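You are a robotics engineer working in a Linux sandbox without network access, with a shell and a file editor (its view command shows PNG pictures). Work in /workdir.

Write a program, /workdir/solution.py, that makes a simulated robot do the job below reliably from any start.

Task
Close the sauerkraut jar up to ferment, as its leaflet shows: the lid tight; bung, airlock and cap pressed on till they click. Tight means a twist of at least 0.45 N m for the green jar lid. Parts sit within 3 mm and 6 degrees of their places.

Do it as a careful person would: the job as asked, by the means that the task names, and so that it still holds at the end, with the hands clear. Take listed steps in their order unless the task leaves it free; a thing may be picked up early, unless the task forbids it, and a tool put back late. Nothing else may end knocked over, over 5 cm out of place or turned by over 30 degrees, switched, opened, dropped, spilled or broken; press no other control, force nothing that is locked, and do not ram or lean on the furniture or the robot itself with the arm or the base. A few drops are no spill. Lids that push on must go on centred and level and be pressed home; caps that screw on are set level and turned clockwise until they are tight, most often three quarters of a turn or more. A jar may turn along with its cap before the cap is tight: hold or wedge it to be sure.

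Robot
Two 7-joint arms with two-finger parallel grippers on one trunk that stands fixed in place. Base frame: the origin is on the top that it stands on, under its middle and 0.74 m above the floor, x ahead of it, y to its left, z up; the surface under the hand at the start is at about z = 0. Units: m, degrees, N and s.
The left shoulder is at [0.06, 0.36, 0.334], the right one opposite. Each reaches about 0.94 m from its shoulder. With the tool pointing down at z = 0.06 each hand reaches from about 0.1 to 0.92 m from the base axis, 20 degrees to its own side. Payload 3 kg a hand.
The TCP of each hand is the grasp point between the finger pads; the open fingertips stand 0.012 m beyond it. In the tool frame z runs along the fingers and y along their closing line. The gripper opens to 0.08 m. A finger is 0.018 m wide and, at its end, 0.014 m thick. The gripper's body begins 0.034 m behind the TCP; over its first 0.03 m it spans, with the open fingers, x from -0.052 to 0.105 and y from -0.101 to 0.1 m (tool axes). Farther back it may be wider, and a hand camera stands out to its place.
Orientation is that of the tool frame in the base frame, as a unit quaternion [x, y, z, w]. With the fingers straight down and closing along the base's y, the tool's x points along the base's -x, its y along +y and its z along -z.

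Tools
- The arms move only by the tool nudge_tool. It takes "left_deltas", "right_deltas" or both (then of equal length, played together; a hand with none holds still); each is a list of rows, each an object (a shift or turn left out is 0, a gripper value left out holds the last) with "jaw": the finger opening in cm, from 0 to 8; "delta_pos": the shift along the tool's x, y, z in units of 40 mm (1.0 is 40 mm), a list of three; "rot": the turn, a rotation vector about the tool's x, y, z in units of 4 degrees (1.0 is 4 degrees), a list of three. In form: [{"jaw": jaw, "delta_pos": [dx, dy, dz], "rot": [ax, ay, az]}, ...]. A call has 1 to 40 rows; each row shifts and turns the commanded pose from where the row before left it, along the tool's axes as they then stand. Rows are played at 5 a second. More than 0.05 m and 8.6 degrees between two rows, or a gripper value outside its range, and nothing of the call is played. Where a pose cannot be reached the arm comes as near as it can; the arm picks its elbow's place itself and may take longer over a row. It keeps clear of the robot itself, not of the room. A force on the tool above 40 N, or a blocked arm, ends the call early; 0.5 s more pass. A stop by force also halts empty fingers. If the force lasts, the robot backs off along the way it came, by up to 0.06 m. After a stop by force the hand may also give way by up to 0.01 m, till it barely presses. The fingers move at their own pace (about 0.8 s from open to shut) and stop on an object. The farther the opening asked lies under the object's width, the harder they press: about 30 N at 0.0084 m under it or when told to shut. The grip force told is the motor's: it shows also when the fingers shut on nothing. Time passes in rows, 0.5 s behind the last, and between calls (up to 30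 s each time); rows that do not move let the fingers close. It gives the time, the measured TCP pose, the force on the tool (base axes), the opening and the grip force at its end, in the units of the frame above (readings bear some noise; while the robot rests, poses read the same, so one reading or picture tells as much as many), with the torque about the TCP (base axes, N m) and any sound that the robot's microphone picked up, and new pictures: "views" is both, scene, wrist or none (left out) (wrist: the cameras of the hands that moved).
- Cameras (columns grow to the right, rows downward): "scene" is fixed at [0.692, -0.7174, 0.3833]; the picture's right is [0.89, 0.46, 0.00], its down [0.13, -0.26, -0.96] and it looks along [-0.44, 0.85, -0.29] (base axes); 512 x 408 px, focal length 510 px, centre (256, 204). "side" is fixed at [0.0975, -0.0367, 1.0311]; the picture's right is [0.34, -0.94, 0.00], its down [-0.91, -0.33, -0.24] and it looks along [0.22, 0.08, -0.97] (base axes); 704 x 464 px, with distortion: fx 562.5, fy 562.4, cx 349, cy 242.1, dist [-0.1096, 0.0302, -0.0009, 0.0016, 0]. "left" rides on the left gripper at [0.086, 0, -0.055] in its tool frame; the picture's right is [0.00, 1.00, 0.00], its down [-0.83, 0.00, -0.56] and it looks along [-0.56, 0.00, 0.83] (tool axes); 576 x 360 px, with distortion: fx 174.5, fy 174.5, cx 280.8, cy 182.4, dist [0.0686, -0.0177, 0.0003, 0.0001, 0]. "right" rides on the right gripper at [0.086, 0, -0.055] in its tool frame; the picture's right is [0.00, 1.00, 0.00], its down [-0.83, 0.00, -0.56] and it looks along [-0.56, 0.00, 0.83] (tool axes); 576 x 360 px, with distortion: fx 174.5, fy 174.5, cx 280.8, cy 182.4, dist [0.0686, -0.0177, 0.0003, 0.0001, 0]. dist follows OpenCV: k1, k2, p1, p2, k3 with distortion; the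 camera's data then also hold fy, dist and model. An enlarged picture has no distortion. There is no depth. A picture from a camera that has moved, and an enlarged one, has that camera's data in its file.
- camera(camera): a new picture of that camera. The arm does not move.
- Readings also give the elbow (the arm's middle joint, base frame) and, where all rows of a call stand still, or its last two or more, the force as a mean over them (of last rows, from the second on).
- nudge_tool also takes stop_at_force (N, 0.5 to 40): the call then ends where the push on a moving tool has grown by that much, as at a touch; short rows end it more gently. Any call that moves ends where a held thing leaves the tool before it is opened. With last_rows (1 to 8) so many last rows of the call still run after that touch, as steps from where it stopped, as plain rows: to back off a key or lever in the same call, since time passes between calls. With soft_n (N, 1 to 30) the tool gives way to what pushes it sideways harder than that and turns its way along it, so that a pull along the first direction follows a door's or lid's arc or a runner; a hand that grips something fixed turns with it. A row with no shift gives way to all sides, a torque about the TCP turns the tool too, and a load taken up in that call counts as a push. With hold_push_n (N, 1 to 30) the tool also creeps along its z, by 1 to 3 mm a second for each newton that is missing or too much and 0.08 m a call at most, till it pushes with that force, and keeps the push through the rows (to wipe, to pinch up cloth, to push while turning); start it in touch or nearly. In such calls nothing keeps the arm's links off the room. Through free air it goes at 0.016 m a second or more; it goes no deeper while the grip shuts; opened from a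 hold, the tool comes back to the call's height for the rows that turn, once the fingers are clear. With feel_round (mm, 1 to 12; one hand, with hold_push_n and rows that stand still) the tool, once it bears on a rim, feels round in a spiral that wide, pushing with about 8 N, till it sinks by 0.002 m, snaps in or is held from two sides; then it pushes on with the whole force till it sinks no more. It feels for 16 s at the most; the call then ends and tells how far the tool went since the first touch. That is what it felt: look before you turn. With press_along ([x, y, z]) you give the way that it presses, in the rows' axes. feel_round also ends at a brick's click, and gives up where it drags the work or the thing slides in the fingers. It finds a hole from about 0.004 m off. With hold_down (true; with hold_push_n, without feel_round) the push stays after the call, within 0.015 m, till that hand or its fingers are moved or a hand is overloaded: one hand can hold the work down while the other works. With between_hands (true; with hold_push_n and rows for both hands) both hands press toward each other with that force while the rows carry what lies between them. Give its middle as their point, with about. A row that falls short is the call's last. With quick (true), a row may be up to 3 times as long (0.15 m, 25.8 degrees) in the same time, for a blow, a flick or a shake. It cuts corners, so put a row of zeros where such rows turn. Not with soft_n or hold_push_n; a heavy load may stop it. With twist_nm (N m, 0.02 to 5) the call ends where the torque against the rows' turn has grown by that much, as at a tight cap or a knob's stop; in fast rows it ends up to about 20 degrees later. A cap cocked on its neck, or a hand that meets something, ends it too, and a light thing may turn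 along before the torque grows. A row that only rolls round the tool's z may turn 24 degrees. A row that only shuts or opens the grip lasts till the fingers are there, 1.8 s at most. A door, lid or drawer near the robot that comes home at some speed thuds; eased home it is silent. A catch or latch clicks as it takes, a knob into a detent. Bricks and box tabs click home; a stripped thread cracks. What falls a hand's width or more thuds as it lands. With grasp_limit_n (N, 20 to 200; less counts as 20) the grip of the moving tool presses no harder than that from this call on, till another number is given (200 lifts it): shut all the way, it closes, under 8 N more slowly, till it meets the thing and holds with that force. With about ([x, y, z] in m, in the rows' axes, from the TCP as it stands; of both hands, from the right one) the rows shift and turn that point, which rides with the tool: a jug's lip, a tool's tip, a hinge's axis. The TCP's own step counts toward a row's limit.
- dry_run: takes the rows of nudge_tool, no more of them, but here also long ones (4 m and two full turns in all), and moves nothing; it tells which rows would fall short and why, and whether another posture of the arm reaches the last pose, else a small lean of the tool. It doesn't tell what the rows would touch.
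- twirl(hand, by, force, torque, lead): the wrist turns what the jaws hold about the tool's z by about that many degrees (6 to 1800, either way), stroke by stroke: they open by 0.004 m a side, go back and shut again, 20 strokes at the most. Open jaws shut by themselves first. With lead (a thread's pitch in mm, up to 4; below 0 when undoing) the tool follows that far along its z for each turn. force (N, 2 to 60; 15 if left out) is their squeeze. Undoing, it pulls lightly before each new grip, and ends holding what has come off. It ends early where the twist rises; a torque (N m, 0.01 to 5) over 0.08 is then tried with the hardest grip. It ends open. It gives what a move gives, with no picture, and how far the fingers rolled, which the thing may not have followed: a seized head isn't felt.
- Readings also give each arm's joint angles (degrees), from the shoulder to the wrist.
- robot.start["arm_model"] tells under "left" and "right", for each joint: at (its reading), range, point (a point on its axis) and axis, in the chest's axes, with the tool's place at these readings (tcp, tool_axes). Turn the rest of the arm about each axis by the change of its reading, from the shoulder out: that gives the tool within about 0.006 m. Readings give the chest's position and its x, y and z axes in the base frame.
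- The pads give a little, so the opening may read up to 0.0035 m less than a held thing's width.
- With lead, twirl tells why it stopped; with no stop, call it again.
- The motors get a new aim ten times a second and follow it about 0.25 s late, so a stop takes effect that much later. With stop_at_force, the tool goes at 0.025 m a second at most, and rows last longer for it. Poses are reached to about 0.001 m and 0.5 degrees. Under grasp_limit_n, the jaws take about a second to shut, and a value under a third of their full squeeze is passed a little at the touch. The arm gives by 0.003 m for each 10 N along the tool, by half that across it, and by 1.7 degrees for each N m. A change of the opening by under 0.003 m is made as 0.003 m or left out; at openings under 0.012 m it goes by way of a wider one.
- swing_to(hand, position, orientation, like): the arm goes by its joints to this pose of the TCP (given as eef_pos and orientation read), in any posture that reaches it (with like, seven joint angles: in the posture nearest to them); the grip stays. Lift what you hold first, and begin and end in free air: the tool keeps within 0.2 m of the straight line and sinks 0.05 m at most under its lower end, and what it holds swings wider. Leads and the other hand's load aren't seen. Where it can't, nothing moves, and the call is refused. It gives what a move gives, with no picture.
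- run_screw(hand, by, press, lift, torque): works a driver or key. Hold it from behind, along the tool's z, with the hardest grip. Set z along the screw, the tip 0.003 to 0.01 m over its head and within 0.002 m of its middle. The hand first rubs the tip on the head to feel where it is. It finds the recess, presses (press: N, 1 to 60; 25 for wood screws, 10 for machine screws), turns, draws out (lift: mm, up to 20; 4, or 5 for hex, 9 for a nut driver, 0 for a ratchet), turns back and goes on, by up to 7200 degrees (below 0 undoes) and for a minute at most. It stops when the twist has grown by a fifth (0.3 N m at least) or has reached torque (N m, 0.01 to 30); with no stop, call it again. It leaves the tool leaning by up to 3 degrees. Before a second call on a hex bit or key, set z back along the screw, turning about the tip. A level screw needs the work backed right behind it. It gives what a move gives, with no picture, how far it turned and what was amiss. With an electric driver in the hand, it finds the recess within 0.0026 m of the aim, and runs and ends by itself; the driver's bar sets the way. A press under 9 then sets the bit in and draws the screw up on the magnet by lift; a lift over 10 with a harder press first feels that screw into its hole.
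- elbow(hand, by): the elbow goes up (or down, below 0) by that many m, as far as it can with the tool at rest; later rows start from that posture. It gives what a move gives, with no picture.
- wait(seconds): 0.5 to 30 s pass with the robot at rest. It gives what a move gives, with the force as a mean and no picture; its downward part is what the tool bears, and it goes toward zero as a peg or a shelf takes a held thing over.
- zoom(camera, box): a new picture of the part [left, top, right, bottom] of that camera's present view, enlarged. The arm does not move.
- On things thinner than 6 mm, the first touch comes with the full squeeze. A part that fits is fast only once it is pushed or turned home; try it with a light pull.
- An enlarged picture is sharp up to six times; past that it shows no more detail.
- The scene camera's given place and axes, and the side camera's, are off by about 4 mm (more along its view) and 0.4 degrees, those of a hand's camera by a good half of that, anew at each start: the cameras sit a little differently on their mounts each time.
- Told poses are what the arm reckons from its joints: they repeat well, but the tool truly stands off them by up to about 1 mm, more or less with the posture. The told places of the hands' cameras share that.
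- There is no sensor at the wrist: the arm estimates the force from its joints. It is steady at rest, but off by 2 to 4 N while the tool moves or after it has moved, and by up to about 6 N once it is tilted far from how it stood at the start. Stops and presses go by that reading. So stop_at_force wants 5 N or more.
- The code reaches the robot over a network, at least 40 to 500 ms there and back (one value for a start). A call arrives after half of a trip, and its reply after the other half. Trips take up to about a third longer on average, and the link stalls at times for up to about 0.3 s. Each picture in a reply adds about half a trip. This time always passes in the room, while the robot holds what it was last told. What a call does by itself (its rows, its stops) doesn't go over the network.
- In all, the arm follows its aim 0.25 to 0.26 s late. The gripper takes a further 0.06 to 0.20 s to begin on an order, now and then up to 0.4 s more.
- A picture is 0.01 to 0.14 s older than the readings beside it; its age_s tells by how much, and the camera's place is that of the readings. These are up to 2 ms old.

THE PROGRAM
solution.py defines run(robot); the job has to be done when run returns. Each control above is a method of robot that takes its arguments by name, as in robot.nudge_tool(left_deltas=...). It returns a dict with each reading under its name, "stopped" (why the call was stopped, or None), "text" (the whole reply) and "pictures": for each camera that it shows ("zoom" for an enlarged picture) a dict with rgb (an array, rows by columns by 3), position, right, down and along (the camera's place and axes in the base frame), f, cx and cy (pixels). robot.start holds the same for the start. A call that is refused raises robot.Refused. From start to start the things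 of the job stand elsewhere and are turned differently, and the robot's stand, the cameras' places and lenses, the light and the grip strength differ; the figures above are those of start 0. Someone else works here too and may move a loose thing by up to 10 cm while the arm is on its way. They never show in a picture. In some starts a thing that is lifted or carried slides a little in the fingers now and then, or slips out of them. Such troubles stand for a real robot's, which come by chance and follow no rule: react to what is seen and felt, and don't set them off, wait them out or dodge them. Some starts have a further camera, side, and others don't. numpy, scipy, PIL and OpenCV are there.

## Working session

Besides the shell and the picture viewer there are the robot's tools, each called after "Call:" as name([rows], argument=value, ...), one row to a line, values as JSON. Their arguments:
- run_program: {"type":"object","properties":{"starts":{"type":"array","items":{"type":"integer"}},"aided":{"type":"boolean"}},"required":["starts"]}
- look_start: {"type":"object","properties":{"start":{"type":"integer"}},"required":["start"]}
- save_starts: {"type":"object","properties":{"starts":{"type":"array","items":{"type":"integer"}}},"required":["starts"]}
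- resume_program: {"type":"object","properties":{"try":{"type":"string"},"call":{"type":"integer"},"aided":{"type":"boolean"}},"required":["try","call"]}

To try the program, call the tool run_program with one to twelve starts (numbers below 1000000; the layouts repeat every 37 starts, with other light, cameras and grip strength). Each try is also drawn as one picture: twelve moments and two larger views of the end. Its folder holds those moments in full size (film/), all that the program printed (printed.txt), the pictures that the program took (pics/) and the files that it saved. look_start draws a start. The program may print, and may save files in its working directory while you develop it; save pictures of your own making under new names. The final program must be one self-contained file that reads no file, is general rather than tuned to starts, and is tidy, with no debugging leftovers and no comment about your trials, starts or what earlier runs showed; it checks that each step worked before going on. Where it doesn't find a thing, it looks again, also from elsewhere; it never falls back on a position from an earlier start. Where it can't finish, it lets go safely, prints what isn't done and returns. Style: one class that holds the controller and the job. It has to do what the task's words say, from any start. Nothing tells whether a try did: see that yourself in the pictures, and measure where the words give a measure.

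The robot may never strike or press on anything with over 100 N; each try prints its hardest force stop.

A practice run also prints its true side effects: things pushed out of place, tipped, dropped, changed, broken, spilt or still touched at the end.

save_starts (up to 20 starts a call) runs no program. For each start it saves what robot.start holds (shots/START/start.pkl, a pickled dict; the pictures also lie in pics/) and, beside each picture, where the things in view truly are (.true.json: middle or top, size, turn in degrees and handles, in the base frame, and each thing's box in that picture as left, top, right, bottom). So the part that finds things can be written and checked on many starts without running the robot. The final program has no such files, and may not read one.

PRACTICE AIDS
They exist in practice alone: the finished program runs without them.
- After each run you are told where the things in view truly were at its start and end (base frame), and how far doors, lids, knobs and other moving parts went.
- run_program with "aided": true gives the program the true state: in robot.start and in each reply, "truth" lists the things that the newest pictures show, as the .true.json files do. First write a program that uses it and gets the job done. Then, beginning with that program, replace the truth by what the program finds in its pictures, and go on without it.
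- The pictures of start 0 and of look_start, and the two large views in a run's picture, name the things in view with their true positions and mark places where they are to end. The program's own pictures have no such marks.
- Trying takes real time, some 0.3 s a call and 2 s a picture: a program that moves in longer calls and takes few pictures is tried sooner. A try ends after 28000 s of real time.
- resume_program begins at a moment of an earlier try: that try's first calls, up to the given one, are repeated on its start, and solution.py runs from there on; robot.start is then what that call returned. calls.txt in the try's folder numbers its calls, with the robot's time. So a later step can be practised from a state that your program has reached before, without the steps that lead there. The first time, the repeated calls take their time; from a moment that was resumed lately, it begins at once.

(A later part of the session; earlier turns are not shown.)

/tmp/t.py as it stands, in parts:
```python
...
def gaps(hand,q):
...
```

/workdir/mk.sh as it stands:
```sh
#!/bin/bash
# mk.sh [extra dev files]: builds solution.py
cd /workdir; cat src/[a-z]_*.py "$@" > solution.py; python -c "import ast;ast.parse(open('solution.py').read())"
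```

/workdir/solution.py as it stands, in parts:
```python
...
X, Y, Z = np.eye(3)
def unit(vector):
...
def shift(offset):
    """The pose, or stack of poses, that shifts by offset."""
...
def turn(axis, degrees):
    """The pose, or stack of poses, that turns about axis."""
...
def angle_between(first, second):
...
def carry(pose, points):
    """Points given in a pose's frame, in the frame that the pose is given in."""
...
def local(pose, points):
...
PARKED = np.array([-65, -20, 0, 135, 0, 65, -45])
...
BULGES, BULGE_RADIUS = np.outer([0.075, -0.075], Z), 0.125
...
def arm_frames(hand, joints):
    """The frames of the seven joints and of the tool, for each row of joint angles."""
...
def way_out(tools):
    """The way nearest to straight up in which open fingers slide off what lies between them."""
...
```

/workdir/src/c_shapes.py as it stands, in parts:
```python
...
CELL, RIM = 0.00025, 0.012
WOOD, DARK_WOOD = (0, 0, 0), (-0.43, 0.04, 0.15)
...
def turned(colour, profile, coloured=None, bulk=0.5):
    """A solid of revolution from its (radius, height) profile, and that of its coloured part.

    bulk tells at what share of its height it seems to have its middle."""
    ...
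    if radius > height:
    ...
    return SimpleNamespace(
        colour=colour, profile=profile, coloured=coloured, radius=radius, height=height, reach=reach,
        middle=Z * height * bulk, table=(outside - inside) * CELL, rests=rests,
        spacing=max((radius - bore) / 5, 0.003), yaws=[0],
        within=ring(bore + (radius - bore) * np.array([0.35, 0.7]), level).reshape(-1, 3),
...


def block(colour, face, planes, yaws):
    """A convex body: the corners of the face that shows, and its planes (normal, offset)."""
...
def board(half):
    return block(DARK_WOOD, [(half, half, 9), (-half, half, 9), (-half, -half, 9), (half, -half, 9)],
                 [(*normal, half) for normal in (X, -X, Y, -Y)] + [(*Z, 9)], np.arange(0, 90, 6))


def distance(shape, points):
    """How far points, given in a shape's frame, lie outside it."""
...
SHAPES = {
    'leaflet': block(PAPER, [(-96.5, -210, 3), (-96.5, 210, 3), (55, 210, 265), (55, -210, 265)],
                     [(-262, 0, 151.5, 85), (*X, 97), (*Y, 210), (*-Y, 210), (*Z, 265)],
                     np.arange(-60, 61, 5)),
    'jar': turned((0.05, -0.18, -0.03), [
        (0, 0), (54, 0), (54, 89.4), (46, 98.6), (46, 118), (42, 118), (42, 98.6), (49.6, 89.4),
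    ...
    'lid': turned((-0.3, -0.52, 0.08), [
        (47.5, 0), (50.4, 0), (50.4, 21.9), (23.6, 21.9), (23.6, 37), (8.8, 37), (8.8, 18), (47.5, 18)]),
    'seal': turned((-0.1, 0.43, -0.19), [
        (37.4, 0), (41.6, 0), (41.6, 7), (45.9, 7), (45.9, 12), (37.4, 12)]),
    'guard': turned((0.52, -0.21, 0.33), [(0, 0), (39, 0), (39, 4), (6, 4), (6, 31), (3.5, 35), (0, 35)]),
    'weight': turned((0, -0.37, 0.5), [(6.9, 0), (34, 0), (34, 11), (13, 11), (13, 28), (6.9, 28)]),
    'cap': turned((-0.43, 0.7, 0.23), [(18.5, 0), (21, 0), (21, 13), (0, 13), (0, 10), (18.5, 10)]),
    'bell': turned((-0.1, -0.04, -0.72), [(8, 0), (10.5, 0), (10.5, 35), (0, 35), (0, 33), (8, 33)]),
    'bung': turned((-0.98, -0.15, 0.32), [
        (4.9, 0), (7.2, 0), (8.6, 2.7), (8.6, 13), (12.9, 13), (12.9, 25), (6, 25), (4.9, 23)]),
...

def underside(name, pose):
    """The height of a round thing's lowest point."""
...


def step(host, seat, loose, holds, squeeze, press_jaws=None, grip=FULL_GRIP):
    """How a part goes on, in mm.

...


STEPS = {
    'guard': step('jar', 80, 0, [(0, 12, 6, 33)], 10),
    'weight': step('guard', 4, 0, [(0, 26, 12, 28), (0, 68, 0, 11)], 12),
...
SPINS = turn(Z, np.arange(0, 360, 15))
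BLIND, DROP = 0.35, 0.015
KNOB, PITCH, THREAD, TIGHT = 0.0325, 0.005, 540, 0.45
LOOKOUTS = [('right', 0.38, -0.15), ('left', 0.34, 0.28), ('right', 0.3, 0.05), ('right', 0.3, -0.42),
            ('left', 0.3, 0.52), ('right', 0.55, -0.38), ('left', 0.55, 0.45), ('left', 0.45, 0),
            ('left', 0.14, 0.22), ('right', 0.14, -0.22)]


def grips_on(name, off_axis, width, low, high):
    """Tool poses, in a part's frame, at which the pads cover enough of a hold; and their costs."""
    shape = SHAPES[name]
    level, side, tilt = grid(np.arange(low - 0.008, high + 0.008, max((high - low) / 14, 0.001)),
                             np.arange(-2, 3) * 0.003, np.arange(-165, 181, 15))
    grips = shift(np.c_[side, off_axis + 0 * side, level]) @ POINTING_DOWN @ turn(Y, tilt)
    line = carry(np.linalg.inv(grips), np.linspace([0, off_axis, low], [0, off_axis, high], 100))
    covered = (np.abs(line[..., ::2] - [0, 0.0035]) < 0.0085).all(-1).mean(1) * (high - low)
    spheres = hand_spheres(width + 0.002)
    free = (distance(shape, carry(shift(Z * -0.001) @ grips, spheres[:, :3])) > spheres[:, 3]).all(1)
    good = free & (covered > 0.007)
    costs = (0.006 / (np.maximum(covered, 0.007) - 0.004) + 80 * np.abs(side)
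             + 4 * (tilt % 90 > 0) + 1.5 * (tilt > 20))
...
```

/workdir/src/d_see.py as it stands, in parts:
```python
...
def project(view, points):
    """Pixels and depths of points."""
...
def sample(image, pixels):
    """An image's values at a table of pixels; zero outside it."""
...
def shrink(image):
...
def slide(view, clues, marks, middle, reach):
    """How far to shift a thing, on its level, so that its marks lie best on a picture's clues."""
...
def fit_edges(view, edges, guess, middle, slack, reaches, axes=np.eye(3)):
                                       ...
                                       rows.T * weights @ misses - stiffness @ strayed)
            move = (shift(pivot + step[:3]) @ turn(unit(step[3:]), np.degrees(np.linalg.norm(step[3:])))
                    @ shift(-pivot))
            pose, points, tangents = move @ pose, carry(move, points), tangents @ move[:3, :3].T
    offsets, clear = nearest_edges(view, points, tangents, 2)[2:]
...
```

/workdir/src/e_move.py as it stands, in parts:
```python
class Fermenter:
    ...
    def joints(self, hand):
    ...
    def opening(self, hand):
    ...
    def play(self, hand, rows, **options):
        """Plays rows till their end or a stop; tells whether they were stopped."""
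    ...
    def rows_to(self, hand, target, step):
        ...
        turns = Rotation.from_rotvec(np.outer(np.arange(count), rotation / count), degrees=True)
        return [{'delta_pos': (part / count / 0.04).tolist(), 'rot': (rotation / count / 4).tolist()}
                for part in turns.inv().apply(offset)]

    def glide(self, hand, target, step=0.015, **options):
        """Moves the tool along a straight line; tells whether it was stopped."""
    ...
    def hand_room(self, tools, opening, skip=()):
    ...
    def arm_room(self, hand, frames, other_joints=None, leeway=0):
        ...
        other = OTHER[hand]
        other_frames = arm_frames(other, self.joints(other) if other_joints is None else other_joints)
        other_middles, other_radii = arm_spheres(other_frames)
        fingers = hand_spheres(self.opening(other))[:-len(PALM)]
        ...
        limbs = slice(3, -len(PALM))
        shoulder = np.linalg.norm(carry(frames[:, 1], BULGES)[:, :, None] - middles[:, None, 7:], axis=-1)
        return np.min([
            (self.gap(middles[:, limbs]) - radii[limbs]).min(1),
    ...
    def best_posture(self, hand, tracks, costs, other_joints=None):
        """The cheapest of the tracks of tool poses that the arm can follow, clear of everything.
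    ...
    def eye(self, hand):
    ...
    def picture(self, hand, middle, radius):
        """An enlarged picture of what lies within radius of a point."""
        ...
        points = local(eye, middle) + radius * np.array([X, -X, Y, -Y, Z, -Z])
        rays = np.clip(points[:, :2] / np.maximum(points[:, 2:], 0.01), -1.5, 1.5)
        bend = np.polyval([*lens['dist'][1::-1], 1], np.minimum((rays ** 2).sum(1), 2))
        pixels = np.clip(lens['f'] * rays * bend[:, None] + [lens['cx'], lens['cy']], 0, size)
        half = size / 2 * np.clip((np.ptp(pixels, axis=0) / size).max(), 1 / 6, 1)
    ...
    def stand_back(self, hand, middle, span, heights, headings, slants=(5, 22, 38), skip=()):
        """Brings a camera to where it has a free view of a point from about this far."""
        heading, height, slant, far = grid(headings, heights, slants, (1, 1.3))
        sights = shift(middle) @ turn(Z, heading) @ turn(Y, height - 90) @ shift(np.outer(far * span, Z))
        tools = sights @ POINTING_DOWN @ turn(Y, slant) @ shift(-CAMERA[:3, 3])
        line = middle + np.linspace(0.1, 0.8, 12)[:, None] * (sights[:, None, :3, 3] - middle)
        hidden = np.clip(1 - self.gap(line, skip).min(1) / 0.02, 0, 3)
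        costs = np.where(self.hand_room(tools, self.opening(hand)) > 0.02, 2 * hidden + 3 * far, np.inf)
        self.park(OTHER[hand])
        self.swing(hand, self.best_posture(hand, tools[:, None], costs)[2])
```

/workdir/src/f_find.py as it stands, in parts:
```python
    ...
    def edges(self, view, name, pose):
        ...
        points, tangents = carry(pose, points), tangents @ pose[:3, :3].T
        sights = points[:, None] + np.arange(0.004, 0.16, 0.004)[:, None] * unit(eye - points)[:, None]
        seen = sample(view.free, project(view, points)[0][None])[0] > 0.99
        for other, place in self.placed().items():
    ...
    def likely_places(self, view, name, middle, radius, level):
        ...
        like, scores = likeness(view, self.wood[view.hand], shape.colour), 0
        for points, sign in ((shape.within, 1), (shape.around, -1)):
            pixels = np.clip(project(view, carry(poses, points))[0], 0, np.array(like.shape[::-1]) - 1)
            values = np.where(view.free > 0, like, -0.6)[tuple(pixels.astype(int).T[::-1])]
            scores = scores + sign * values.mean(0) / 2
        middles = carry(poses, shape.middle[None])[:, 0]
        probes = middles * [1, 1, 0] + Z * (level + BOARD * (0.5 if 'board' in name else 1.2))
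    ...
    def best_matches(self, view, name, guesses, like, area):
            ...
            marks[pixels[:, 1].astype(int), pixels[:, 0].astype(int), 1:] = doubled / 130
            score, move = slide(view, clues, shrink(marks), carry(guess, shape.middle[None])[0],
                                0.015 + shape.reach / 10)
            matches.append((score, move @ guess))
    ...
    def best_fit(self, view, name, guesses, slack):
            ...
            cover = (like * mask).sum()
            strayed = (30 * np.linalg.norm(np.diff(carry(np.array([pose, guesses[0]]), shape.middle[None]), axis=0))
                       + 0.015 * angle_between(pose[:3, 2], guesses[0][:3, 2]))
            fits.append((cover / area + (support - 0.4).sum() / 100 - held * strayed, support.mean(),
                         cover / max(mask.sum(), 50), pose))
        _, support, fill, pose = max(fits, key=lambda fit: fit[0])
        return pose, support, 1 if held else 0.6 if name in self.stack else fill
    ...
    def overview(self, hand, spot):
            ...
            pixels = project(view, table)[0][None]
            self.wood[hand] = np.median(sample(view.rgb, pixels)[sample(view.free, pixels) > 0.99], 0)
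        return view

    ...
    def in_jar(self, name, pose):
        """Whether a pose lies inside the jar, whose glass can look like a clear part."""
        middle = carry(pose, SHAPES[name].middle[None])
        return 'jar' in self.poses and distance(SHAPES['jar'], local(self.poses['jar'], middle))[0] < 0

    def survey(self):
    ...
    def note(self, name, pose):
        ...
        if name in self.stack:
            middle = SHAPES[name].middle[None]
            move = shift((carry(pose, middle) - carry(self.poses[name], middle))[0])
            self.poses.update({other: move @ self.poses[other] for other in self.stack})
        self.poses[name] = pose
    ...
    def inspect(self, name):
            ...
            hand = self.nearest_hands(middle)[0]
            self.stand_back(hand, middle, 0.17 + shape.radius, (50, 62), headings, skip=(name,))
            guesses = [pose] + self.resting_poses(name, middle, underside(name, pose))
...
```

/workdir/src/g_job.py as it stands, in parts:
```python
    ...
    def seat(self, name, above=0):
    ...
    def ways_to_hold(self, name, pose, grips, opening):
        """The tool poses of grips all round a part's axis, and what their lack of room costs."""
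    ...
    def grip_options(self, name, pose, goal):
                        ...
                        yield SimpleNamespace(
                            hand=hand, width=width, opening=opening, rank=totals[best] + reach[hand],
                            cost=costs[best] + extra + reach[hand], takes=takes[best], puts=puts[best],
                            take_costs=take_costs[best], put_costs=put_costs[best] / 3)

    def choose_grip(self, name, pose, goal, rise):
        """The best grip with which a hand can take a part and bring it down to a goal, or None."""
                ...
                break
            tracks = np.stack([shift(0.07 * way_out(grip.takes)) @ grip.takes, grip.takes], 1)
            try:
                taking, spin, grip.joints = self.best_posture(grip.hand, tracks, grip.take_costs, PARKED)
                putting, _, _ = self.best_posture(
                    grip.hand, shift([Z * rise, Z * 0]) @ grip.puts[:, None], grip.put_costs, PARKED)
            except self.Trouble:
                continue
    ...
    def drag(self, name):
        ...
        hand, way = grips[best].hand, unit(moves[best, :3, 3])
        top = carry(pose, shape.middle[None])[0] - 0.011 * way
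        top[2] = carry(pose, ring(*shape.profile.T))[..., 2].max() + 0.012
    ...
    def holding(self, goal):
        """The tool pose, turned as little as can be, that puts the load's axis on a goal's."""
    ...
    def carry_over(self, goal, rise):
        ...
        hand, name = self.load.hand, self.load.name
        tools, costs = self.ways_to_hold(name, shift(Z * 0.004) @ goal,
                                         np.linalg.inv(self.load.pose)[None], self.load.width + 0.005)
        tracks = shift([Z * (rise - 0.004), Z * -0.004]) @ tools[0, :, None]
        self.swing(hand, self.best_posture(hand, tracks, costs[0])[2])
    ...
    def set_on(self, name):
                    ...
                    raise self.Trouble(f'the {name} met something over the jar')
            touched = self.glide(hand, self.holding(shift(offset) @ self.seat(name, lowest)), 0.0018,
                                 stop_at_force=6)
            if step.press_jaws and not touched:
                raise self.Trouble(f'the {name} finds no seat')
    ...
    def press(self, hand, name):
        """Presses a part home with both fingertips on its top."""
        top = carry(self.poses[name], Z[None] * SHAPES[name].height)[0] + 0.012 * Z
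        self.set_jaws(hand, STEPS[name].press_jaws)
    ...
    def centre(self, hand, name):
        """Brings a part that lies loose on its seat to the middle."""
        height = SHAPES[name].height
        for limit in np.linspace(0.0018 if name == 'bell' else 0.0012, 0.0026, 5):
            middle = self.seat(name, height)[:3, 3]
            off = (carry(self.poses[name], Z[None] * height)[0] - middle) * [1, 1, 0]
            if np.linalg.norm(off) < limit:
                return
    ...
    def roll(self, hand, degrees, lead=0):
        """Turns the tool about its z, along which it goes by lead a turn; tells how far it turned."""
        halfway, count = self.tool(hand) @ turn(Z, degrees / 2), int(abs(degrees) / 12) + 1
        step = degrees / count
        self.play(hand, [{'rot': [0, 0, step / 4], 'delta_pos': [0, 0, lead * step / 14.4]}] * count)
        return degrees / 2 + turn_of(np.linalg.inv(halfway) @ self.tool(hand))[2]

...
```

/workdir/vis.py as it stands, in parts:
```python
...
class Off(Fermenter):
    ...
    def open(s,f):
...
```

```bash
cd /workdir; python - <<'E'
def sub(f,a,b):
    s=open(f).read(); assert s.count(a)==1,(f,a,s.count(a)); open(f,'w').write(s.replace(a,b))
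c='src/c_shapes.py'; d='src/d_see.py'; e='src/e_move.py'; f='src/f_find.py'; g='src/g_job.py'
sub(c,"""        colour=colour, profile=profile, coloured=coloured, radius=radius, height=height, reach=reach,
        middle=Z * height * bulk, table=(outside - inside) * CELL, rests=rests,
""","""        colour=colour, profile=profile, coloured=coloured, radius=radius, height=height,
        reach=reach, middle=Z * height * bulk, table=(outside - inside) * CELL, rests=rests,
""")
sub(c,"""    return block(DARK_WOOD, [(half, half, 9), (-half, half, 9), (-half, -half, 9), (half, -half, 9)],
                 [(*normal, half) for normal in (X, -X, Y, -Y)] + [(*Z, 9)], np.arange(0, 90, 6))
""","""    face = [(half, half, 9), (-half, half, 9), (-half, -half, 9), (half, -half, 9)]
    planes = [(*normal, half) for normal in (X, -X, Y, -Y)] + [(*Z, 9)]
    return block(DARK_WOOD, face, planes, np.arange(0, 90, 6))
""")
sub(c,"""(23.6, 37), (8.8, 37), (8.8, 18), (47.5, 18)]),""","""(23.6, 37), (8.8, 37), (8.8, 18),
        (47.5, 18)]),""")
sub(c,"""    'guard': turned((0.52, -0.21, 0.33), [(0, 0),""","""    'guard': turned((0.52, -0.21, 0.33), [
        (0, 0),""")
sub(c,"""    'bell': turned((-0.1, -0.04, -0.72), [(8, 0),""","""    'bell': turned((-0.1, -0.04, -0.72), [
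        (8, 0),""")
sub(c,"""LOOKOUTS = [('right', 0.38, -0.15), ('left', 0.34, 0.28), ('right', 0.3, 0.05), ('right', 0.3, -0.42),
            ('left', 0.3, 0.52), ('right', 0.55, -0.38), ('left', 0.55, 0.45), ('left', 0.45, 0),
            ('left', 0.14, 0.22), ('right', 0.14, -0.22)]
""","""# Spots over which a hand takes its wide pictures, till all things are found.
LOOKOUTS = [('right', 0.38, -0.15), ('left', 0.34, 0.28), ('right', 0.3, 0.05),
            ('right', 0.3, -0.42), ('left', 0.3, 0.52), ('right', 0.55, -0.38),
            ('left', 0.55, 0.45), ('left', 0.45, 0), ('left', 0.14, 0.22), ('right', 0.14, -0.22)]
""")
sub(c,"""BLIND, DROP = 0.35, 0.015
KNOB, PITCH, THREAD, TIGHT = 0.0325, 0.005, 540, 0.45
""","""BLIND = 0.35  # With the tool's x raised more than this, its camera does not see a seat below.
DROP = 0.015  # How far over the table a part that is laid down is lined up.
KNOB = 0.0325  # Height of the TCP over the lid's foot when the fingers hold its knob.
PITCH, THREAD = 0.005, 540  # The lid's thread: lead for each turn, and degrees to its end.
TIGHT = 0.45  # The twist, in N m, at which the lid is tight.
""")
sub(c,"""    free = (distance(shape, carry(shift(Z * -0.001) @ grips, spheres[:, :3])) > spheres[:, 3]).all(1)
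    good = free & (covered > 0.007)
""","""    gaps = distance(shape, carry(shift(Z * -0.001) @ grips, spheres[:, :3])) - spheres[:, 3]
    good = (gaps.min(1) > 0) & (covered > 0.007)
""")
s=open(c).read().replace("def step(host","def fitting(host").replace(": step('",": fitting('"); open(c,'w').write(s)
sub(d,"""            move = (shift(pivot + step[:3]) @ turn(unit(step[3:]), np.degrees(np.linalg.norm(step[3:])))
                    @ shift(-pivot))
""","""            move = shift(pivot + step[:3]) @ turn(np.degrees(step[3:]), 1) @ shift(-pivot)
""")
sub(e,"""        return [{'delta_pos': (part / count / 0.04).tolist(), 'rot': (rotation / count / 4).tolist()}
                for part in turns.inv().apply(offset)]
""","""        return [{'delta_pos': part.tolist(), 'rot': (rotation / count / 4).tolist()}
                for part in turns.inv().apply(offset / count / 0.04)]
""")
sub(e,"""        other_frames = arm_frames(other, self.joints(other) if other_joints is None else other_joints)
""","""        if other_joints is None:
            other_joints = self.joints(other)
        other_frames = arm_frames(other, other_joints)
""")
sub(e,"""        shoulder = np.linalg.norm(carry(frames[:, 1], BULGES)[:, :, None] - middles[:, None, 7:], axis=-1)
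""","""        bulges = carry(frames[:, 1], BULGES)
        shoulder = np.linalg.norm(bulges[:, :, None] - middles[:, None, 7:], axis=-1)
""")
sub(e,"""        sights = shift(middle) @ turn(Z, heading) @ turn(Y, height - 90) @ shift(np.outer(far * span, Z))
""","""        sights = (shift(middle) @ turn(Z, heading) @ turn(Y, height - 90)
                  @ shift(np.outer(far * span, Z)))
""")
sub(e,"""        costs = np.where(self.hand_room(tools, self.opening(hand)) > 0.02, 2 * hidden + 3 * far, np.inf)
""","""        free = self.hand_room(tools, self.opening(hand)) > 0.02
        costs = np.where(free, 2 * hidden + 3 * far, np.inf)
""")
sub(e,"""        rays = np.clip(points[:, :2] / np.maximum(points[:, 2:], 0.01), -1.5, 1.5)
        bend = np.polyval([*lens['dist'][1::-1], 1], np.minimum((rays ** 2).sum(1), 2))
        pixels = np.clip(lens['f'] * rays * bend""","""        flat = np.clip(points[:, :2] / np.maximum(points[:, 2:], 0.01), -1.5, 1.5)
        bend = np.polyval([*lens['dist'][1::-1], 1], np.minimum((flat ** 2).sum(1), 2))
        pixels = np.clip(lens['f'] * flat * bend""")
sub(f,"""        sights = points[:, None] + np.arange(0.004, 0.16, 0.004)[:, None] * unit(eye - points)[:, None]
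""","""        steps = np.arange(0.004, 0.16, 0.004)
        sights = points[:, None] + steps[:, None] * unit(eye - points)[:, None]
""")
sub(f,"""        for points, sign in ((shape.within, 1), (shape.around, -1)):
            pixels = np.clip(project(view, carry(poses, points))[0], 0, np.array(like.shape[::-1]) - 1)
""","""        corner = np.array(like.shape[::-1]) - 1
        for points, sign in ((shape.within, 1), (shape.around, -1)):
            pixels = np.clip(project(view, carry(poses, points))[0], 0, corner)
""")
sub(f,"""            strayed = (30 * np.linalg.norm(np.diff(carry(np.array([pose, guesses[0]]), shape.middle[None]), axis=0))
                       + 0.015 * angle_between(pose[:3, 2], guesses[0][:3, 2]))
            fits.append((cover / area + (support - 0.4).sum() / 100 - held * strayed, support.mean(),
                         cover / max(mask.sum(), 50), pose))
""","""            strayed = (30 * np.linalg.norm(middle_of(name, pose) - middle_of(name, guesses[0]))
                       + 0.015 * angle_between(pose[:3, 2], guesses[0][:3, 2]))
            merit = cover / area + (support - 0.4).sum() / 100 - held * strayed
            fits.append((merit, support.mean(), cover / max(mask.sum(), 50), pose))
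""")
sub(c,'''def underside(name, pose):''','''def middle_of(name, pose):
    return carry(pose, SHAPES[name].middle[None])[..., 0, :]


def top_of(name, pose):
    """The middle of a round thing's upper end."""
    return pose[:3, 3] + pose[:3, 2] * SHAPES[name].height


def underside(name, pose):''')
sub(f,"middles = carry(poses, shape.middle[None])[:, 0]","middles = middle_of(name, poses)")
sub(f,"""slide(view, clues, shrink(marks), carry(guess, shape.middle[None])[0],
""","""slide(view, clues, shrink(marks), middle_of(name, guess),
""")
sub(f,"""        shape = SHAPES[name]
        view = self.picture(hand, carry(guesses[0], shape.middle[None])[0], shape.reach + 0.012)
""","""        view = self.picture(hand, middle_of(name, guesses[0]), SHAPES[name].reach + 0.012)
""")
sub(f,"""            self.wood[hand] = np.median(sample(view.rgb, pixels)[sample(view.free, pixels) > 0.99], 0)
""","""            seen = sample(view.free, pixels) > 0.99
            self.wood[hand] = np.median(sample(view.rgb, pixels)[seen], 0)
""")
sub(f,"""        middle = carry(pose, SHAPES[name].middle[None])
        return 'jar' in self.poses and distance(SHAPES['jar'], local(self.poses['jar'], middle))[0] < 0
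""","""        jar = self.poses.get('jar')
        return jar is not None and distance(SHAPES['jar'], local(jar, middle_of(name, pose))) < 0
""")
sub(f,"""            middle = SHAPES[name].middle[None]
            move = shift((carry(pose, middle) - carry(self.poses[name], middle))[0])
""","""            move = shift(middle_of(name, pose) - middle_of(name, self.poses[name]))
""")
sub(f,"""        shape = SHAPES[name]
        for _ in range(3):
            pose = self.poses[name]
            middle = carry(pose, shape.middle[None])[0]
""","""        span = 0.17 + SHAPES[name].radius
        for _ in range(3):
            pose = self.poses[name]
            middle = middle_of(name, pose)
""")
sub(f,"self.stand_back(hand, middle, 0.17 + shape.radius, (50, 62)","self.stand_back(hand, middle, span, (50, 62)")
sub(g,"""                            hand=hand, width=width, opening=opening, rank=totals[best] + reach[hand],
                            cost=costs[best] + extra + reach[hand], takes=takes[best], puts=puts[best],
                            take_costs=take_costs[best], put_costs=put_costs[best] / 3)
""","""                            hand=hand, width=width, opening=opening,
                            rank=totals[best] + reach[hand], cost=costs[best] + extra + reach[hand],
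                            takes=takes[best], take_costs=take_costs[best],
                            puts=puts[best], put_costs=put_costs[best] / 3)
""")
sub(g,"""            tracks = np.stack([shift(0.07 * way_out(grip.takes)) @ grip.takes, grip.takes], 1)
            try:
                taking, spin, grip.joints = self.best_posture(grip.hand, tracks, grip.take_costs, PARKED)
                putting, _, _ = self.best_posture(
                    grip.hand, shift([Z * rise, Z * 0]) @ grip.puts[:, None], grip.put_costs, PARKED)
""","""            ways_in = np.stack([shift(0.07 * way_out(grip.takes)) @ grip.takes, grip.takes], 1)
            ways_down = shift([Z * rise, Z * 0]) @ grip.puts[:, None]
            try:
                taking, spin, grip.joints = self.best_posture(
                    grip.hand, ways_in, grip.take_costs, PARKED)
                putting, _, _ = self.best_posture(grip.hand, ways_down, grip.put_costs, PARKED)
""")
sub(g,"""        tools, costs = self.ways_to_hold(name, shift(Z * 0.004) @ goal,
                                         np.linalg.inv(self.load.pose)[None], self.load.width + 0.005)
""","""        grip, opening = np.linalg.inv(self.load.pose), self.load.width + 0.005
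        tools, costs = self.ways_to_hold(name, shift(Z * 0.004) @ goal, grip[None], opening)
""")
sub(g,"""            touched = self.glide(hand, self.holding(shift(offset) @ self.seat(name, lowest)), 0.0018,
                                 stop_at_force=6)
""","""            touched = self.glide(hand, self.holding(shift(offset) @ self.seat(name, lowest)),
                                 0.0018, stop_at_force=6)
""")
sub(g,'''"""Turns the tool about its z, along which it goes by lead a turn; tells how far it turned."""''','''"""Rolls the tool about its z, going down by lead a turn; tells how far it rolled."""''')
sub(g,"""        self.play(hand, [{'rot': [0, 0, step / 4], 'delta_pos': [0, 0, lead * step / 14.4]}] * count)
""","""        row = {'rot': [0, 0, step / 4], 'delta_pos': [0, 0, lead * step / 360 / 0.04]}
        self.play(hand, [row] * count)
""")
sub(g,"top = carry(pose, shape.middle[None])[0] - 0.011 * way","top = middle_of(name, pose) - 0.011 * way")
sub(g,"top = carry(self.poses[name], Z[None] * SHAPES[name].height)[0] + 0.012 * Z","top = top_of(name, self.poses[name]) + 0.012 * Z")
sub(g,"""        height = SHAPES[name].height
        for limit in np.linspace(0.0018 if name == 'bell' else 0.0012, 0.0026, 5):
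            middle = self.seat(name, height)[:3, 3]
            off = (carry(self.poses[name], Z[None] * height)[0] - middle) * [1, 1, 0]
""","""        for limit in np.linspace(0.0018 if name == 'bell' else 0.0012, 0.0026, 5):
            middle = top_of(name, self.seat(name))
            off = (top_of(name, self.poses[name]) - middle) * [1, 1, 0]
""")
sub(d,"turn(np.degrees(step[3:]), 1)","turn(step[3:], np.degrees(1))")
E
./mk.sh; awk 'length>100{print FILENAME":"FNR": "$0}' src/*.py; grep -n "def fitting" -A14 src/c_shapes.py; python - <<'E'
import sys; sys.path.insert(0,'/workdir')
import solution as s, numpy as np
v=np.array([0.01,0.2,-0.1])
print(np.allclose(s.turn(v,np.degrees(1)), s.turn(s.unit(v),np.degrees(np.linalg.norm(v)))))
print(s.distance(s.SHAPES['jar'], s.local(np.eye(4), s.middle_of('cap',np.eye(4)))))
E
```

```text
112:def fitting(host, seat, loose, holds, squeeze, press_jaws=None, grip=FULL_GRIP):
113-    """How a part goes on, in mm.
114-
115-    seat: the height of its foot over its host's foot when it is home.
116-    loose: how much higher it stands when the hand has set it on.
117-    holds: where it can be pinched, as (way off the axis, width, lowest level, highest level).
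118-    squeeze: how far under that width the fingers are told to close.
119-    press_jaws: for a push fit, the opening with which both fingertips stand on its top.
120-    grip: the most that the fingers may press with, in N."""
121-    return SimpleNamespace(host=host, seat=seat / 1000, loose=loose / 1000,
122-                           holds=np.array(holds) / 1000, squeeze=squeeze / 1000,
123-                           press_jaws=press_jaws and press_jaws / 1000, grip=grip)
124-
125-
126-STEPS = {
True
-0.006750000175088644
```

```bash
cd /workdir; python - <<'E'
def sub(f,a,b):
    s=open(f).read(); assert s.count(a)==1,(f,a,s.count(a)); open(f,'w').write(s.replace(a,b))
sub('src/d_see.py',"""            move = shift(pivot + step[:3]) @ turn(step[3:], np.degrees(1)) @ shift(-pivot)
""","""            rotation = turn(unit(step[3:]), np.degrees(np.linalg.norm(step[3:])))
            move = shift(pivot + step[:3]) @ rotation @ shift(-pivot)
""")
E
./mk.sh dev/log.py; cat sm; cat lg; df -h /workdir | tail -1; du -sh runs
```

```text
#!/bin/bash
# sm RUN : short summary of each start of a run
for d in /workdir/runs/$1_*; do echo "## $(basename $d)"; grep -E "TROUBLE|refused|MOVED|PEEK|TWIST|FINAL|LAY|centred|passed its limit|left the|Error|run down False" $d/log.txt | sed 's/nudge_tool//' | cut -c1-${2:-210}; done
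#!/bin/bash
# lg [run prefix] : prints a log compactly
d=$(ls -d /workdir/runs/${1:-}* | tail -1); [ -d /workdir/runs/$1 ] && d=/workdir/runs/$1; echo $d; grep -v ' search ' $d/log.txt | sed 's/nudge_tool//; s/.press_along[^]]*]//; s/ hand): the force on the tool changed.*mu[ch ]* / F /; s/(left\|(right//; s/ \[\] / /' | cut -c1-${2:-250}
/dev/vda        252G  9.1G   73G  12% /
7.5G	runs
```

Call:
run_program(starts=[28,7,33,22,16,8,0,2,11,13,21,31], aided=true)

```text
start 28: the program ran to its end; ended at 718 s after 445 calls; force stops 0; side effects: none; picture: runs/075_start28/film.png
truly, at the start (base frame, m): sauerkraut jar middle [0.274, -0.04, 0.059], turned -107.0 degrees; cabbage guard middle [0.227, 0.305, 0.027], turned 159.0 degrees; stoneware weight middle [0.148, 0.152, 0.024], turned -10.0 degrees; jar seal middle [0.366, 0.311, 0.014], turned -8.0 degrees; airlock bell middle [0.346, -0.238, 0.018], turned 86.0 degrees; green jar lid middle [0.274, 0.158, 0.028], turned 20.0 degrees; rubber bung middle [0.347, -0.329, 0.013], turned 99.0 degrees; airlock body middle [0.316, -0.118, 0.018], turned 79.0 degrees; airlock cap middle [0.162, -0.16, 0.014], turned 157.0 degrees; fermenting jar leaflet middle [0.527, -0.042, 0.133], turned -90.0 degrees; airlock board middle [0.233, -0.235, 0.017], turned -99.0 degrees
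truly, at the end (base frame, m): sauerkraut jar middle [0.272, -0.041, 0.059], turned -115.0 degrees; cabbage guard middle [0.272, -0.041, 0.097], turned 176.0 degrees; stoneware weight middle [0.272, -0.041, 0.098], turned -40.0 degrees; jar seal middle [0.272, -0.041, 0.117], turned -64.0 degrees; airlock bell middle [0.272, -0.04, 0.182], turned -18.0 degrees; green jar lid middle [0.272, -0.041, 0.123], turned 166.0 degrees; rubber bung middle [0.272, -0.041, 0.141], turned 25.0 degrees; airlock body middle [0.272, -0.041, 0.172], turned -120.0 degrees; airlock cap middle [0.272, -0.041, 0.207], turned -60.0 degrees
['the body is not where it was', 'the right arm has no free way', 'the right arm has no free way', 'the right arm has no free way', 'the right arm has no free way']

start 7: the program ran to its end; ended at 1049 s after 518 calls; force stops 0; side effects: none; picture: runs/075_start7/film.png
truly, at the start (base frame, m): sauerkraut jar middle [0.341, 0.004, 0.059], turned 24.0 degrees; cabbage guard middle [0.26, 0.408, 0.023], turned -10.0 degrees; stoneware weight middle [0.256, 0.263, 0.024], turned 89.0 degrees; jar seal middle [0.433, 0.356, 0.012], turned 123.0 degrees; airlock bell middle [0.397, -0.148, 0.027], turned -90.0 degrees; green jar lid middle [0.363, 0.181, 0.028], turned -98.0 degrees; rubber bung middle [0.332, -0.125, 0.022], turned 76.0 degrees; airlock body middle [0.494, -0.169, 0.018], turned 3.0 degrees; airlock cap middle [0.3, -0.274, 0.014], turned -119.0 degrees; fermenting jar leaflet middle [0.618, -0.071, 0.133], turned -96.0 degrees; airlock board middle [0.355, -0.19, 0.017], turned -90.0 degrees; jar parts board middle [0.312, 0.248, 0.005], turned -98.0 degrees
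truly, at the end (base frame, m): sauerkraut jar middle [0.34, 0.004, 0.059], turned 23.0 degrees; cabbage guard middle [0.34, 0.004, 0.097], turned -43.0 degrees; stoneware weight middle [0.34, 0.005, 0.098], turned 90.0 degrees; jar seal middle [0.34, 0.003, 0.117], turned 75.0 degrees; airlock bell middle [0.341, 0.004, 0.182], turned -59.0 degrees; green jar lid middle [0.34, 0.004, 0.123], turned 88.0 degrees; rubber bung middle [0.34, 0.004, 0.142], turned 105.0 degrees; airlock body middle [0.34, 0.004, 0.172], turned 80.0 degrees; airlock cap middle [0.34, 0.004, 0.207], turned 103.0 degrees
['the body does not stay as it is laid', 'the body does not stay as it is laid', 'the body does not stay as it is laid']

start 33: the program ran to its end; ended at 661 s after 437 calls; force stops 0; side effects: none; picture: runs/075_start33/film.png
truly, at the start (base frame, m): sauerkraut jar middle [0.261, 0.049, 0.059], turned 64.0 degrees; cabbage guard middle [0.231, 0.396, 0.027], turned -13.0 degrees; stoneware weight middle [0.216, 0.295, 0.024], turned -93.0 degrees; jar seal middle [0.412, 0.413, 0.015], turned 156.0 degrees; airlock bell middle [0.215, -0.138, 0.018], turned -110.0 degrees; green jar lid middle [0.394, 0.253, 0.028], turned -90.0 degrees; rubber bung middle [0.316, -0.143, 0.022], turned 173.0 degrees; airlock body middle [0.397, -0.215, 0.026], turned -31.0 degrees; airlock cap middle [0.376, -0.066, 0.012], turned -69.0 degrees; fermenting jar leaflet middle [0.584, 0.102, 0.133], turned -90.0 degrees; jar parts board middle [0.334, 0.313, 0.005], turned -90.0 degrees; airlock board middle [0.314, -0.163, 0.017], turned -84.0 degrees
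truly, at the end (base frame, m): sauerkraut jar middle [0.262, 0.049, 0.059], turned 64.0 degrees; cabbage guard middle [0.262, 0.049, 0.097], turned -71.0 degrees; stoneware weight middle [0.262, 0.048, 0.098], turned -96.0 degrees; jar seal middle [0.262, 0.048, 0.117], turned 89.0 degrees; airlock bell middle [0.262, 0.049, 0.182], turned 32.0 degrees; green jar lid middle [0.262, 0.049, 0.123], turned 34.0 degrees; rubber bung middle [0.262, 0.049, 0.141], turned -173.0 degrees; airlock body middle [0.262, 0.049, 0.172], turned -3.0 degrees; airlock cap middle [0.262, 0.049, 0.207], turned -42.0 degrees
['the fingers did not close on the bung']

start 22: the program ran to its end; ended at 679 s after 412 calls; force stops 0; side effects: none; picture: runs/075_start22/film.png
truly, at the start (base frame, m): sauerkraut jar middle [0.396, -0.013, 0.059], turned -119.0 degrees; cabbage guard middle [0.238, 0.363, 0.025], turned -164.0 degrees; stoneware weight middle [0.262, 0.208, 0.024], turned 29.0 degrees; jar seal middle [0.466, 0.338, 0.013], turned -35.0 degrees; airlock bell middle [0.324, -0.284, 0.01], turned -4.0 degrees; green jar lid middle [0.4, 0.158, 0.028], turned -99.0 degrees; rubber bung middle [0.352, -0.124, 0.022], turned 177.0 degrees; airlock body middle [0.432, -0.21, 0.026], turned -141.0 degrees; airlock cap middle [0.301, -0.202, 0.016], turned 121.0 degrees; fermenting jar leaflet middle [0.609, 0.023, 0.133], turned -90.0 degrees; airlock board middle [0.354, -0.185, 0.017], turned -89.0 degrees; jar parts board middle [0.35, 0.226, 0.005], turned -99.0 degrees
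truly, at the end (base frame, m): sauerkraut jar middle [0.337, 0.025, 0.059], turned -122.0 degrees; cabbage guard middle [0.337, 0.025, 0.097], turned 98.0 degrees; stoneware weight middle [0.336, 0.025, 0.098], turned -4.0 degrees; jar seal middle [0.338, 0.024, 0.117], turned -90.0 degrees; airlock bell middle [0.336, 0.024, 0.182], turned -157.0 degrees; green jar lid middle [0.337, 0.025, 0.123], turned 66.0 degrees; rubber bung middle [0.337, 0.025, 0.141], turned 149.0 degrees; airlock body middle [0.337, 0.025, 0.172], turned -92.0 degrees; airlock cap middle [0.337, 0.025, 0.207], turned -98.0 degrees
['the jar is not where it was']

start 16: the program ran to its end; ended at 633 s after 371 calls; force stops 0; side effects: none; picture: runs/075_start16/film.png
truly, at the start (base frame, m): sauerkraut jar middle [0.321, 0.018, 0.059], turned 174.0 degrees; cabbage guard middle [0.214, 0.278, 0.027], turned -13.0 degrees; stoneware weight middle [0.22, 0.167, 0.024], turned -132.0 degrees; jar seal middle [0.422, 0.354, 0.013], turned 77.0 degrees; airlock bell middle [0.397, -0.157, 0.018], turned -135.0 degrees; green jar lid middle [0.379, 0.193, 0.028], turned 49.0 degrees; rubber bung middle [0.321, -0.185, 0.022], turned 60.0 degrees; airlock body middle [0.357, -0.373, 0.018], turned 94.0 degrees; airlock cap middle [0.297, -0.116, 0.014], turned -32.0 degrees; fermenting jar leaflet middle [0.583, 0.021, 0.133], turned -91.0 degrees; airlock board middle [0.294, -0.202, 0.017], turned -83.0 degrees; jar parts board middle [0.326, 0.233, 0.005], turned -84.0 degrees
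truly, at the end (base frame, m): sauerkraut jar middle [0.321, 0.018, 0.059], turned 171.0 degrees; cabbage guard middle [0.321, 0.018, 0.097], turned -70.0 degrees; stoneware weight middle [0.321, 0.019, 0.098], turned 37.0 degrees; jar seal middle [0.321, 0.018, 0.117], turned -2.0 degrees; airlock bell middle [0.32, 0.018, 0.182], turned -131.0 degrees; green jar lid middle [0.321, 0.018, 0.123], turned -158.0 degrees; rubber bung middle [0.321, 0.018, 0.141], turned 61.0 degrees; airlock body middle [0.321, 0.018, 0.172], turned -59.0 degrees; airlock cap middle [0.321, 0.018, 0.207], turned -14.0 degrees
[]

start 8: the program ran to its end; ended at 732 s after 423 calls; force stops 0; side effects: none; picture: runs/075_start8/film.png
truly, at the start (base frame, m): sauerkraut jar middle [0.271, -0.009, 0.059], turned -172.0 degrees; cabbage guard middle [0.288, 0.361, 0.025], turned -172.0 degrees; stoneware weight middle [0.202, 0.169, 0.024], turned -3.0 degrees; jar seal middle [0.463, 0.275, 0.012], turned 90.0 degrees; airlock bell middle [0.217, -0.089, 0.01], turned 25.0 degrees; green jar lid middle [0.327, 0.155, 0.028], turned 157.0 degrees; rubber bung middle [0.373, -0.278, 0.012], turned -166.0 degrees; airlock body middle [0.367, -0.19, 0.027], turned -179.0 degrees; airlock cap middle [0.385, -0.108, 0.012], turned 99.0 degrees; fermenting jar leaflet middle [0.565, -0.001, 0.133], turned -88.0 degrees; jar parts board middle [0.32, 0.225, 0.005], turned -90.0 degrees; airlock board middle [0.299, -0.185, 0.017], turned -87.0 degrees
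truly, at the end (base frame, m): sauerkraut jar middle [0.27, -0.009, 0.059], turned -175.0 degrees; cabbage guard middle [0.269, -0.009, 0.097], turned -123.0 degrees; stoneware weight middle [0.269, -0.008, 0.098], turned 22.0 degrees; jar seal middle [0.27, -0.009, 0.117], turned 57.0 degrees; airlock bell middle [0.27, -0.011, 0.182], turned -57.0 degrees; green jar lid middle [0.27, -0.009, 0.123], turned -78.0 degrees; rubber bung middle [0.27, -0.009, 0.141], turned 143.0 degrees; airlock body middle [0.27, -0.009, 0.172], turned -53.0 degrees; airlock cap middle [0.27, -0.009, 0.207], turned 145.0 degrees
[]

start 0: the program ran to its end; ended at 603 s after 405 calls; force stops 0; side effects: none; picture: runs/075_start0/film.png
truly, at the start (base frame, m): sauerkraut jar middle [0.292, 0.011, 0.059], turned -55.0 degrees; cabbage guard middle [0.318, 0.4, 0.023], turned 99.0 degrees; stoneware weight middle [0.263, 0.258, 0.024], turned 61.0 degrees; jar seal middle [0.472, 0.357, 0.012], turned -106.0 degrees; airlock bell middle [0.319, -0.08, 0.01], turned 173.0 degrees; green jar lid middle [0.401, 0.204, 0.028], turned -136.0 degrees; rubber bung middle [0.376, -0.142, 0.022], turned 60.0 degrees; airlock body middle [0.384, -0.282, 0.024], turned -30.0 degrees; airlock cap middle [0.292, -0.272, 0.014], turned -176.0 degrees; fermenting jar leaflet middle [0.617, -0.019, 0.133], turned -97.0 degrees; airlock board middle [0.355, -0.19, 0.017], turned -90.0 degrees
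truly, at the end (base frame, m): sauerkraut jar middle [0.291, 0.011, 0.059], turned -57.0 degrees; cabbage guard middle [0.292, 0.011, 0.097], turned 106.0 degrees; stoneware weight middle [0.291, 0.01, 0.098], turned 101.0 degrees; jar seal middle [0.292, 0.011, 0.117], turned -172.0 degrees; airlock bell middle [0.291, 0.01, 0.182], turned -65.0 degrees; green jar lid middle [0.291, 0.011, 0.123], turned 11.0 degrees; rubber bung middle [0.291, 0.011, 0.142], turned 68.0 degrees; airlock body middle [0.291, 0.011, 0.172], turned -54.0 degrees; airlock cap middle [0.291, 0.011, 0.207], turned 114.0 degrees
['the fingers met something on their way to the seal']

start 2: the program ran to its end; ended at 567 s after 391 calls; force stops 0; side effects: none; picture: runs/075_start2/film.png
truly, at the start (base frame, m): sauerkraut jar middle [0.249, 0.063, 0.059], turned 72.0 degrees; cabbage guard middle [0.239, 0.399, 0.027], turned 2.0 degrees; stoneware weight middle [0.224, 0.225, 0.024], turned -111.0 degrees; jar seal middle [0.433, 0.446, 0.011], turned 152.0 degrees; airlock bell middle [0.294, -0.155, 0.027], turned 8.0 degrees; green jar lid middle [0.352, 0.305, 0.028], turned 97.0 degrees; rubber bung middle [0.399, -0.061, 0.013], turned 127.0 degrees; airlock body middle [0.26, -0.01, 0.018], turned 85.0 degrees; airlock cap middle [0.239, -0.221, 0.016], turned -138.0 degrees; fermenting jar leaflet middle [0.58, 0.029, 0.133], turned -92.0 degrees
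truly, at the end (base frame, m): sauerkraut jar middle [0.249, 0.062, 0.059], turned 68.0 degrees; cabbage guard middle [0.25, 0.06, 0.097], turned -43.0 degrees; stoneware weight middle [0.251, 0.06, 0.098], turned -115.0 degrees; jar seal middle [0.249, 0.061, 0.117], turned 104.0 degrees; airlock bell middle [0.249, 0.061, 0.182], turned -173.0 degrees; green jar lid middle [0.249, 0.062, 0.123], turned 180.0 degrees; rubber bung middle [0.249, 0.062, 0.142], turned 172.0 degrees; airlock body middle [0.249, 0.062, 0.172], turned -107.0 degrees; airlock cap middle [0.249, 0.061, 0.207], turned 173.0 degrees
['the fingers met something on their way to the guard']

start 11: the program ran to its end; ended at 599 s after 379 calls; force stops 0; side effects: none; picture: runs/075_start11/film.png
truly, at the start (base frame, m): sauerkraut jar middle [0.339, -0.033, 0.059], turned 88.0 degrees; cabbage guard middle [0.314, 0.269, 0.027], turned 113.0 degrees; stoneware weight middle [0.182, 0.184, 0.021], turned -32.0 degrees; jar seal middle [0.43, 0.302, 0.013], turned -8.0 degrees; airlock bell middle [0.345, -0.23, 0.027], turned 98.0 degrees; green jar lid middle [0.389, 0.136, 0.028], turned -84.0 degrees; rubber bung middle [0.212, -0.22, 0.022], turned 178.0 degrees; airlock body middle [0.25, -0.074, 0.018], turned -62.0 degrees; airlock cap middle [0.25, -0.284, 0.016], turned -97.0 degrees; fermenting jar leaflet middle [0.59, -0.058, 0.133], turned -89.0 degrees; airlock board middle [0.274, -0.249, 0.017], turned -94.0 degrees
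truly, at the end (base frame, m): sauerkraut jar middle [0.339, -0.033, 0.059], turned 87.0 degrees; cabbage guard middle [0.339, -0.033, 0.097], turned -94.0 degrees; stoneware weight middle [0.339, -0.033, 0.098], turned 22.0 degrees; jar seal middle [0.339, -0.033, 0.117], turned -47.0 degrees; airlock bell middle [0.338, -0.033, 0.182], turned 140.0 degrees; green jar lid middle [0.339, -0.033, 0.123], turned 87.0 degrees; rubber bung middle [0.339, -0.033, 0.141], turned 148.0 degrees; airlock body middle [0.339, -0.033, 0.172], turned 162.0 degrees; airlock cap middle [0.339, -0.033, 0.207], turned -127.0 degrees
[]

start 13: the program ran to its end; ended at 559 s after 360 calls; force stops 0; side effects: none; picture: runs/075_start13/film.png
truly, at the start (base frame, m): sauerkraut jar middle [0.324, 0.007, 0.059], turned -73.0 degrees; cabbage guard middle [0.254, 0.306, 0.027], turned 98.0 degrees; stoneware weight middle [0.245, 0.188, 0.024], turned -90.0 degrees; jar seal middle [0.419, 0.308, 0.015], turned -158.0 degrees; airlock bell middle [0.396, -0.284, 0.018], turned -19.0 degrees; green jar lid middle [0.351, 0.164, 0.028], turned 170.0 degrees; rubber bung middle [0.262, -0.125, 0.011], turned 47.0 degrees; airlock body middle [0.485, -0.084, 0.018], turned -127.0 degrees; airlock cap middle [0.291, -0.184, 0.016], turned -137.0 degrees; fermenting jar leaflet middle [0.613, 0.012, 0.133], turned -86.0 degrees; airlock board middle [0.355, -0.19, 0.017], turned -90.0 degrees; jar parts board middle [0.335, 0.233, 0.005], turned -93.0 degrees
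truly, at the end (base frame, m): sauerkraut jar middle [0.324, 0.007, 0.059], turned -75.0 degrees; cabbage guard middle [0.325, 0.006, 0.097], turned 108.0 degrees; stoneware weight middle [0.325, 0.005, 0.098], turned 103.0 degrees; jar seal middle [0.324, 0.007, 0.117], turned 124.0 degrees; airlock bell middle [0.324, 0.008, 0.182], turned -18.0 degrees; green jar lid middle [0.324, 0.007, 0.123], turned -30.0 degrees; rubber bung middle [0.324, 0.007, 0.141], turned -7.0 degrees; airlock body middle [0.324, 0.007, 0.172], turned 120.0 degrees; airlock cap middle [0.324, 0.007, 0.207], turned -8.0 degrees
[]

start 21: the program ran to its end; ended at 765 s after 399 calls; force stops 1, the hardest at 40 N; side effects: none; picture: runs/075_start21/film.png
truly, at the start (base frame, m): sauerkraut jar middle [0.324, -0.002, 0.059], turned 117.0 degrees; cabbage guard middle [0.265, 0.324, 0.027], turned -99.0 degrees; stoneware weight middle [0.248, 0.176, 0.022], turned 137.0 degrees; jar seal middle [0.429, 0.336, 0.015], turned 130.0 degrees; airlock bell middle [0.37, -0.176, 0.027], turned -58.0 degrees; green jar lid middle [0.443, 0.173, 0.028], turned -87.0 degrees; rubber bung middle [0.448, -0.064, 0.013], turned -69.0 degrees; airlock body middle [0.368, -0.293, 0.018], turned -100.0 degrees; airlock cap middle [0.281, -0.119, 0.013], turned -150.0 degrees; fermenting jar leaflet middle [0.629, 0.022, 0.133], turned -92.0 degrees; jar parts board middle [0.38, 0.229, 0.005], turned -87.0 degrees; airlock board middle [0.364, -0.183, 0.017], turned -94.0 degrees
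truly, at the end (base frame, m): sauerkraut jar middle [0.323, -0.003, 0.059], turned 116.0 degrees; cabbage guard middle [0.324, -0.002, 0.097], turned -83.0 degrees; stoneware weight middle [0.324, -0.002, 0.098], turned 2.0 degrees; jar seal middle [0.324, -0.003, 0.117], turned 88.0 degrees; airlock bell middle [0.323, -0.003, 0.182], turned -43.0 degrees; green jar lid middle [0.323, -0.003, 0.123], turned 61.0 degrees; rubber bung middle [0.323, -0.003, 0.141], turned -37.0 degrees; airlock body middle [0.323, -0.003, 0.172], turned -93.0 degrees; airlock cap middle [0.323, -0.003, 0.207], turned -72.0 degrees
[]

start 31: the program ran to its end; ended at 481 s after 352 calls; force stops 0; side effects: none; picture: runs/075_start31/film.png
truly, at the start (base frame, m): sauerkraut jar middle [0.286, 0.112, 0.059], turned -82.0 degrees; cabbage guard middle [0.238, 0.432, 0.027], turned -64.0 degrees; stoneware weight middle [0.27, 0.324, 0.024], turned -81.0 degrees; jar seal middle [0.362, 0.462, 0.015], turned -97.0 degrees; airlock bell middle [0.402, -0.211, 0.01], turned -147.0 degrees; green jar lid middle [0.397, 0.302, 0.028], turned 7.0 degrees; rubber bung middle [0.32, -0.1, 0.022], turned -121.0 degrees; airlock body middle [0.309, 0.041, 0.018], turned -114.0 degrees; airlock cap middle [0.361, -0.024, 0.013], turned 134.0 degrees; fermenting jar leaflet middle [0.578, 0.079, 0.133], turned -89.0 degrees; jar parts board middle [0.306, 0.344, 0.005], turned -84.0 degrees; airlock board middle [0.32, -0.109, 0.017], turned -96.0 degrees
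truly, at the end (base frame, m): sauerkraut jar middle [0.286, 0.112, 0.059], turned -83.0 degrees; cabbage guard middle [0.285, 0.112, 0.097], turned -145.0 degrees; stoneware weight middle [0.286, 0.112, 0.098], turned -68.0 degrees; jar seal middle [0.287, 0.111, 0.117], turned -128.0 degrees; airlock bell middle [0.286, 0.112, 0.182], turned 10.0 degrees; green jar lid middle [0.286, 0.112, 0.123], turned 168.0 degrees; rubber bung middle [0.286, 0.112, 0.141], turned -108.0 degrees; airlock body middle [0.286, 0.112, 0.172], turned 62.0 degrees; airlock cap middle [0.286, 0.112, 0.207], turned 137.0 degrees
[]
```

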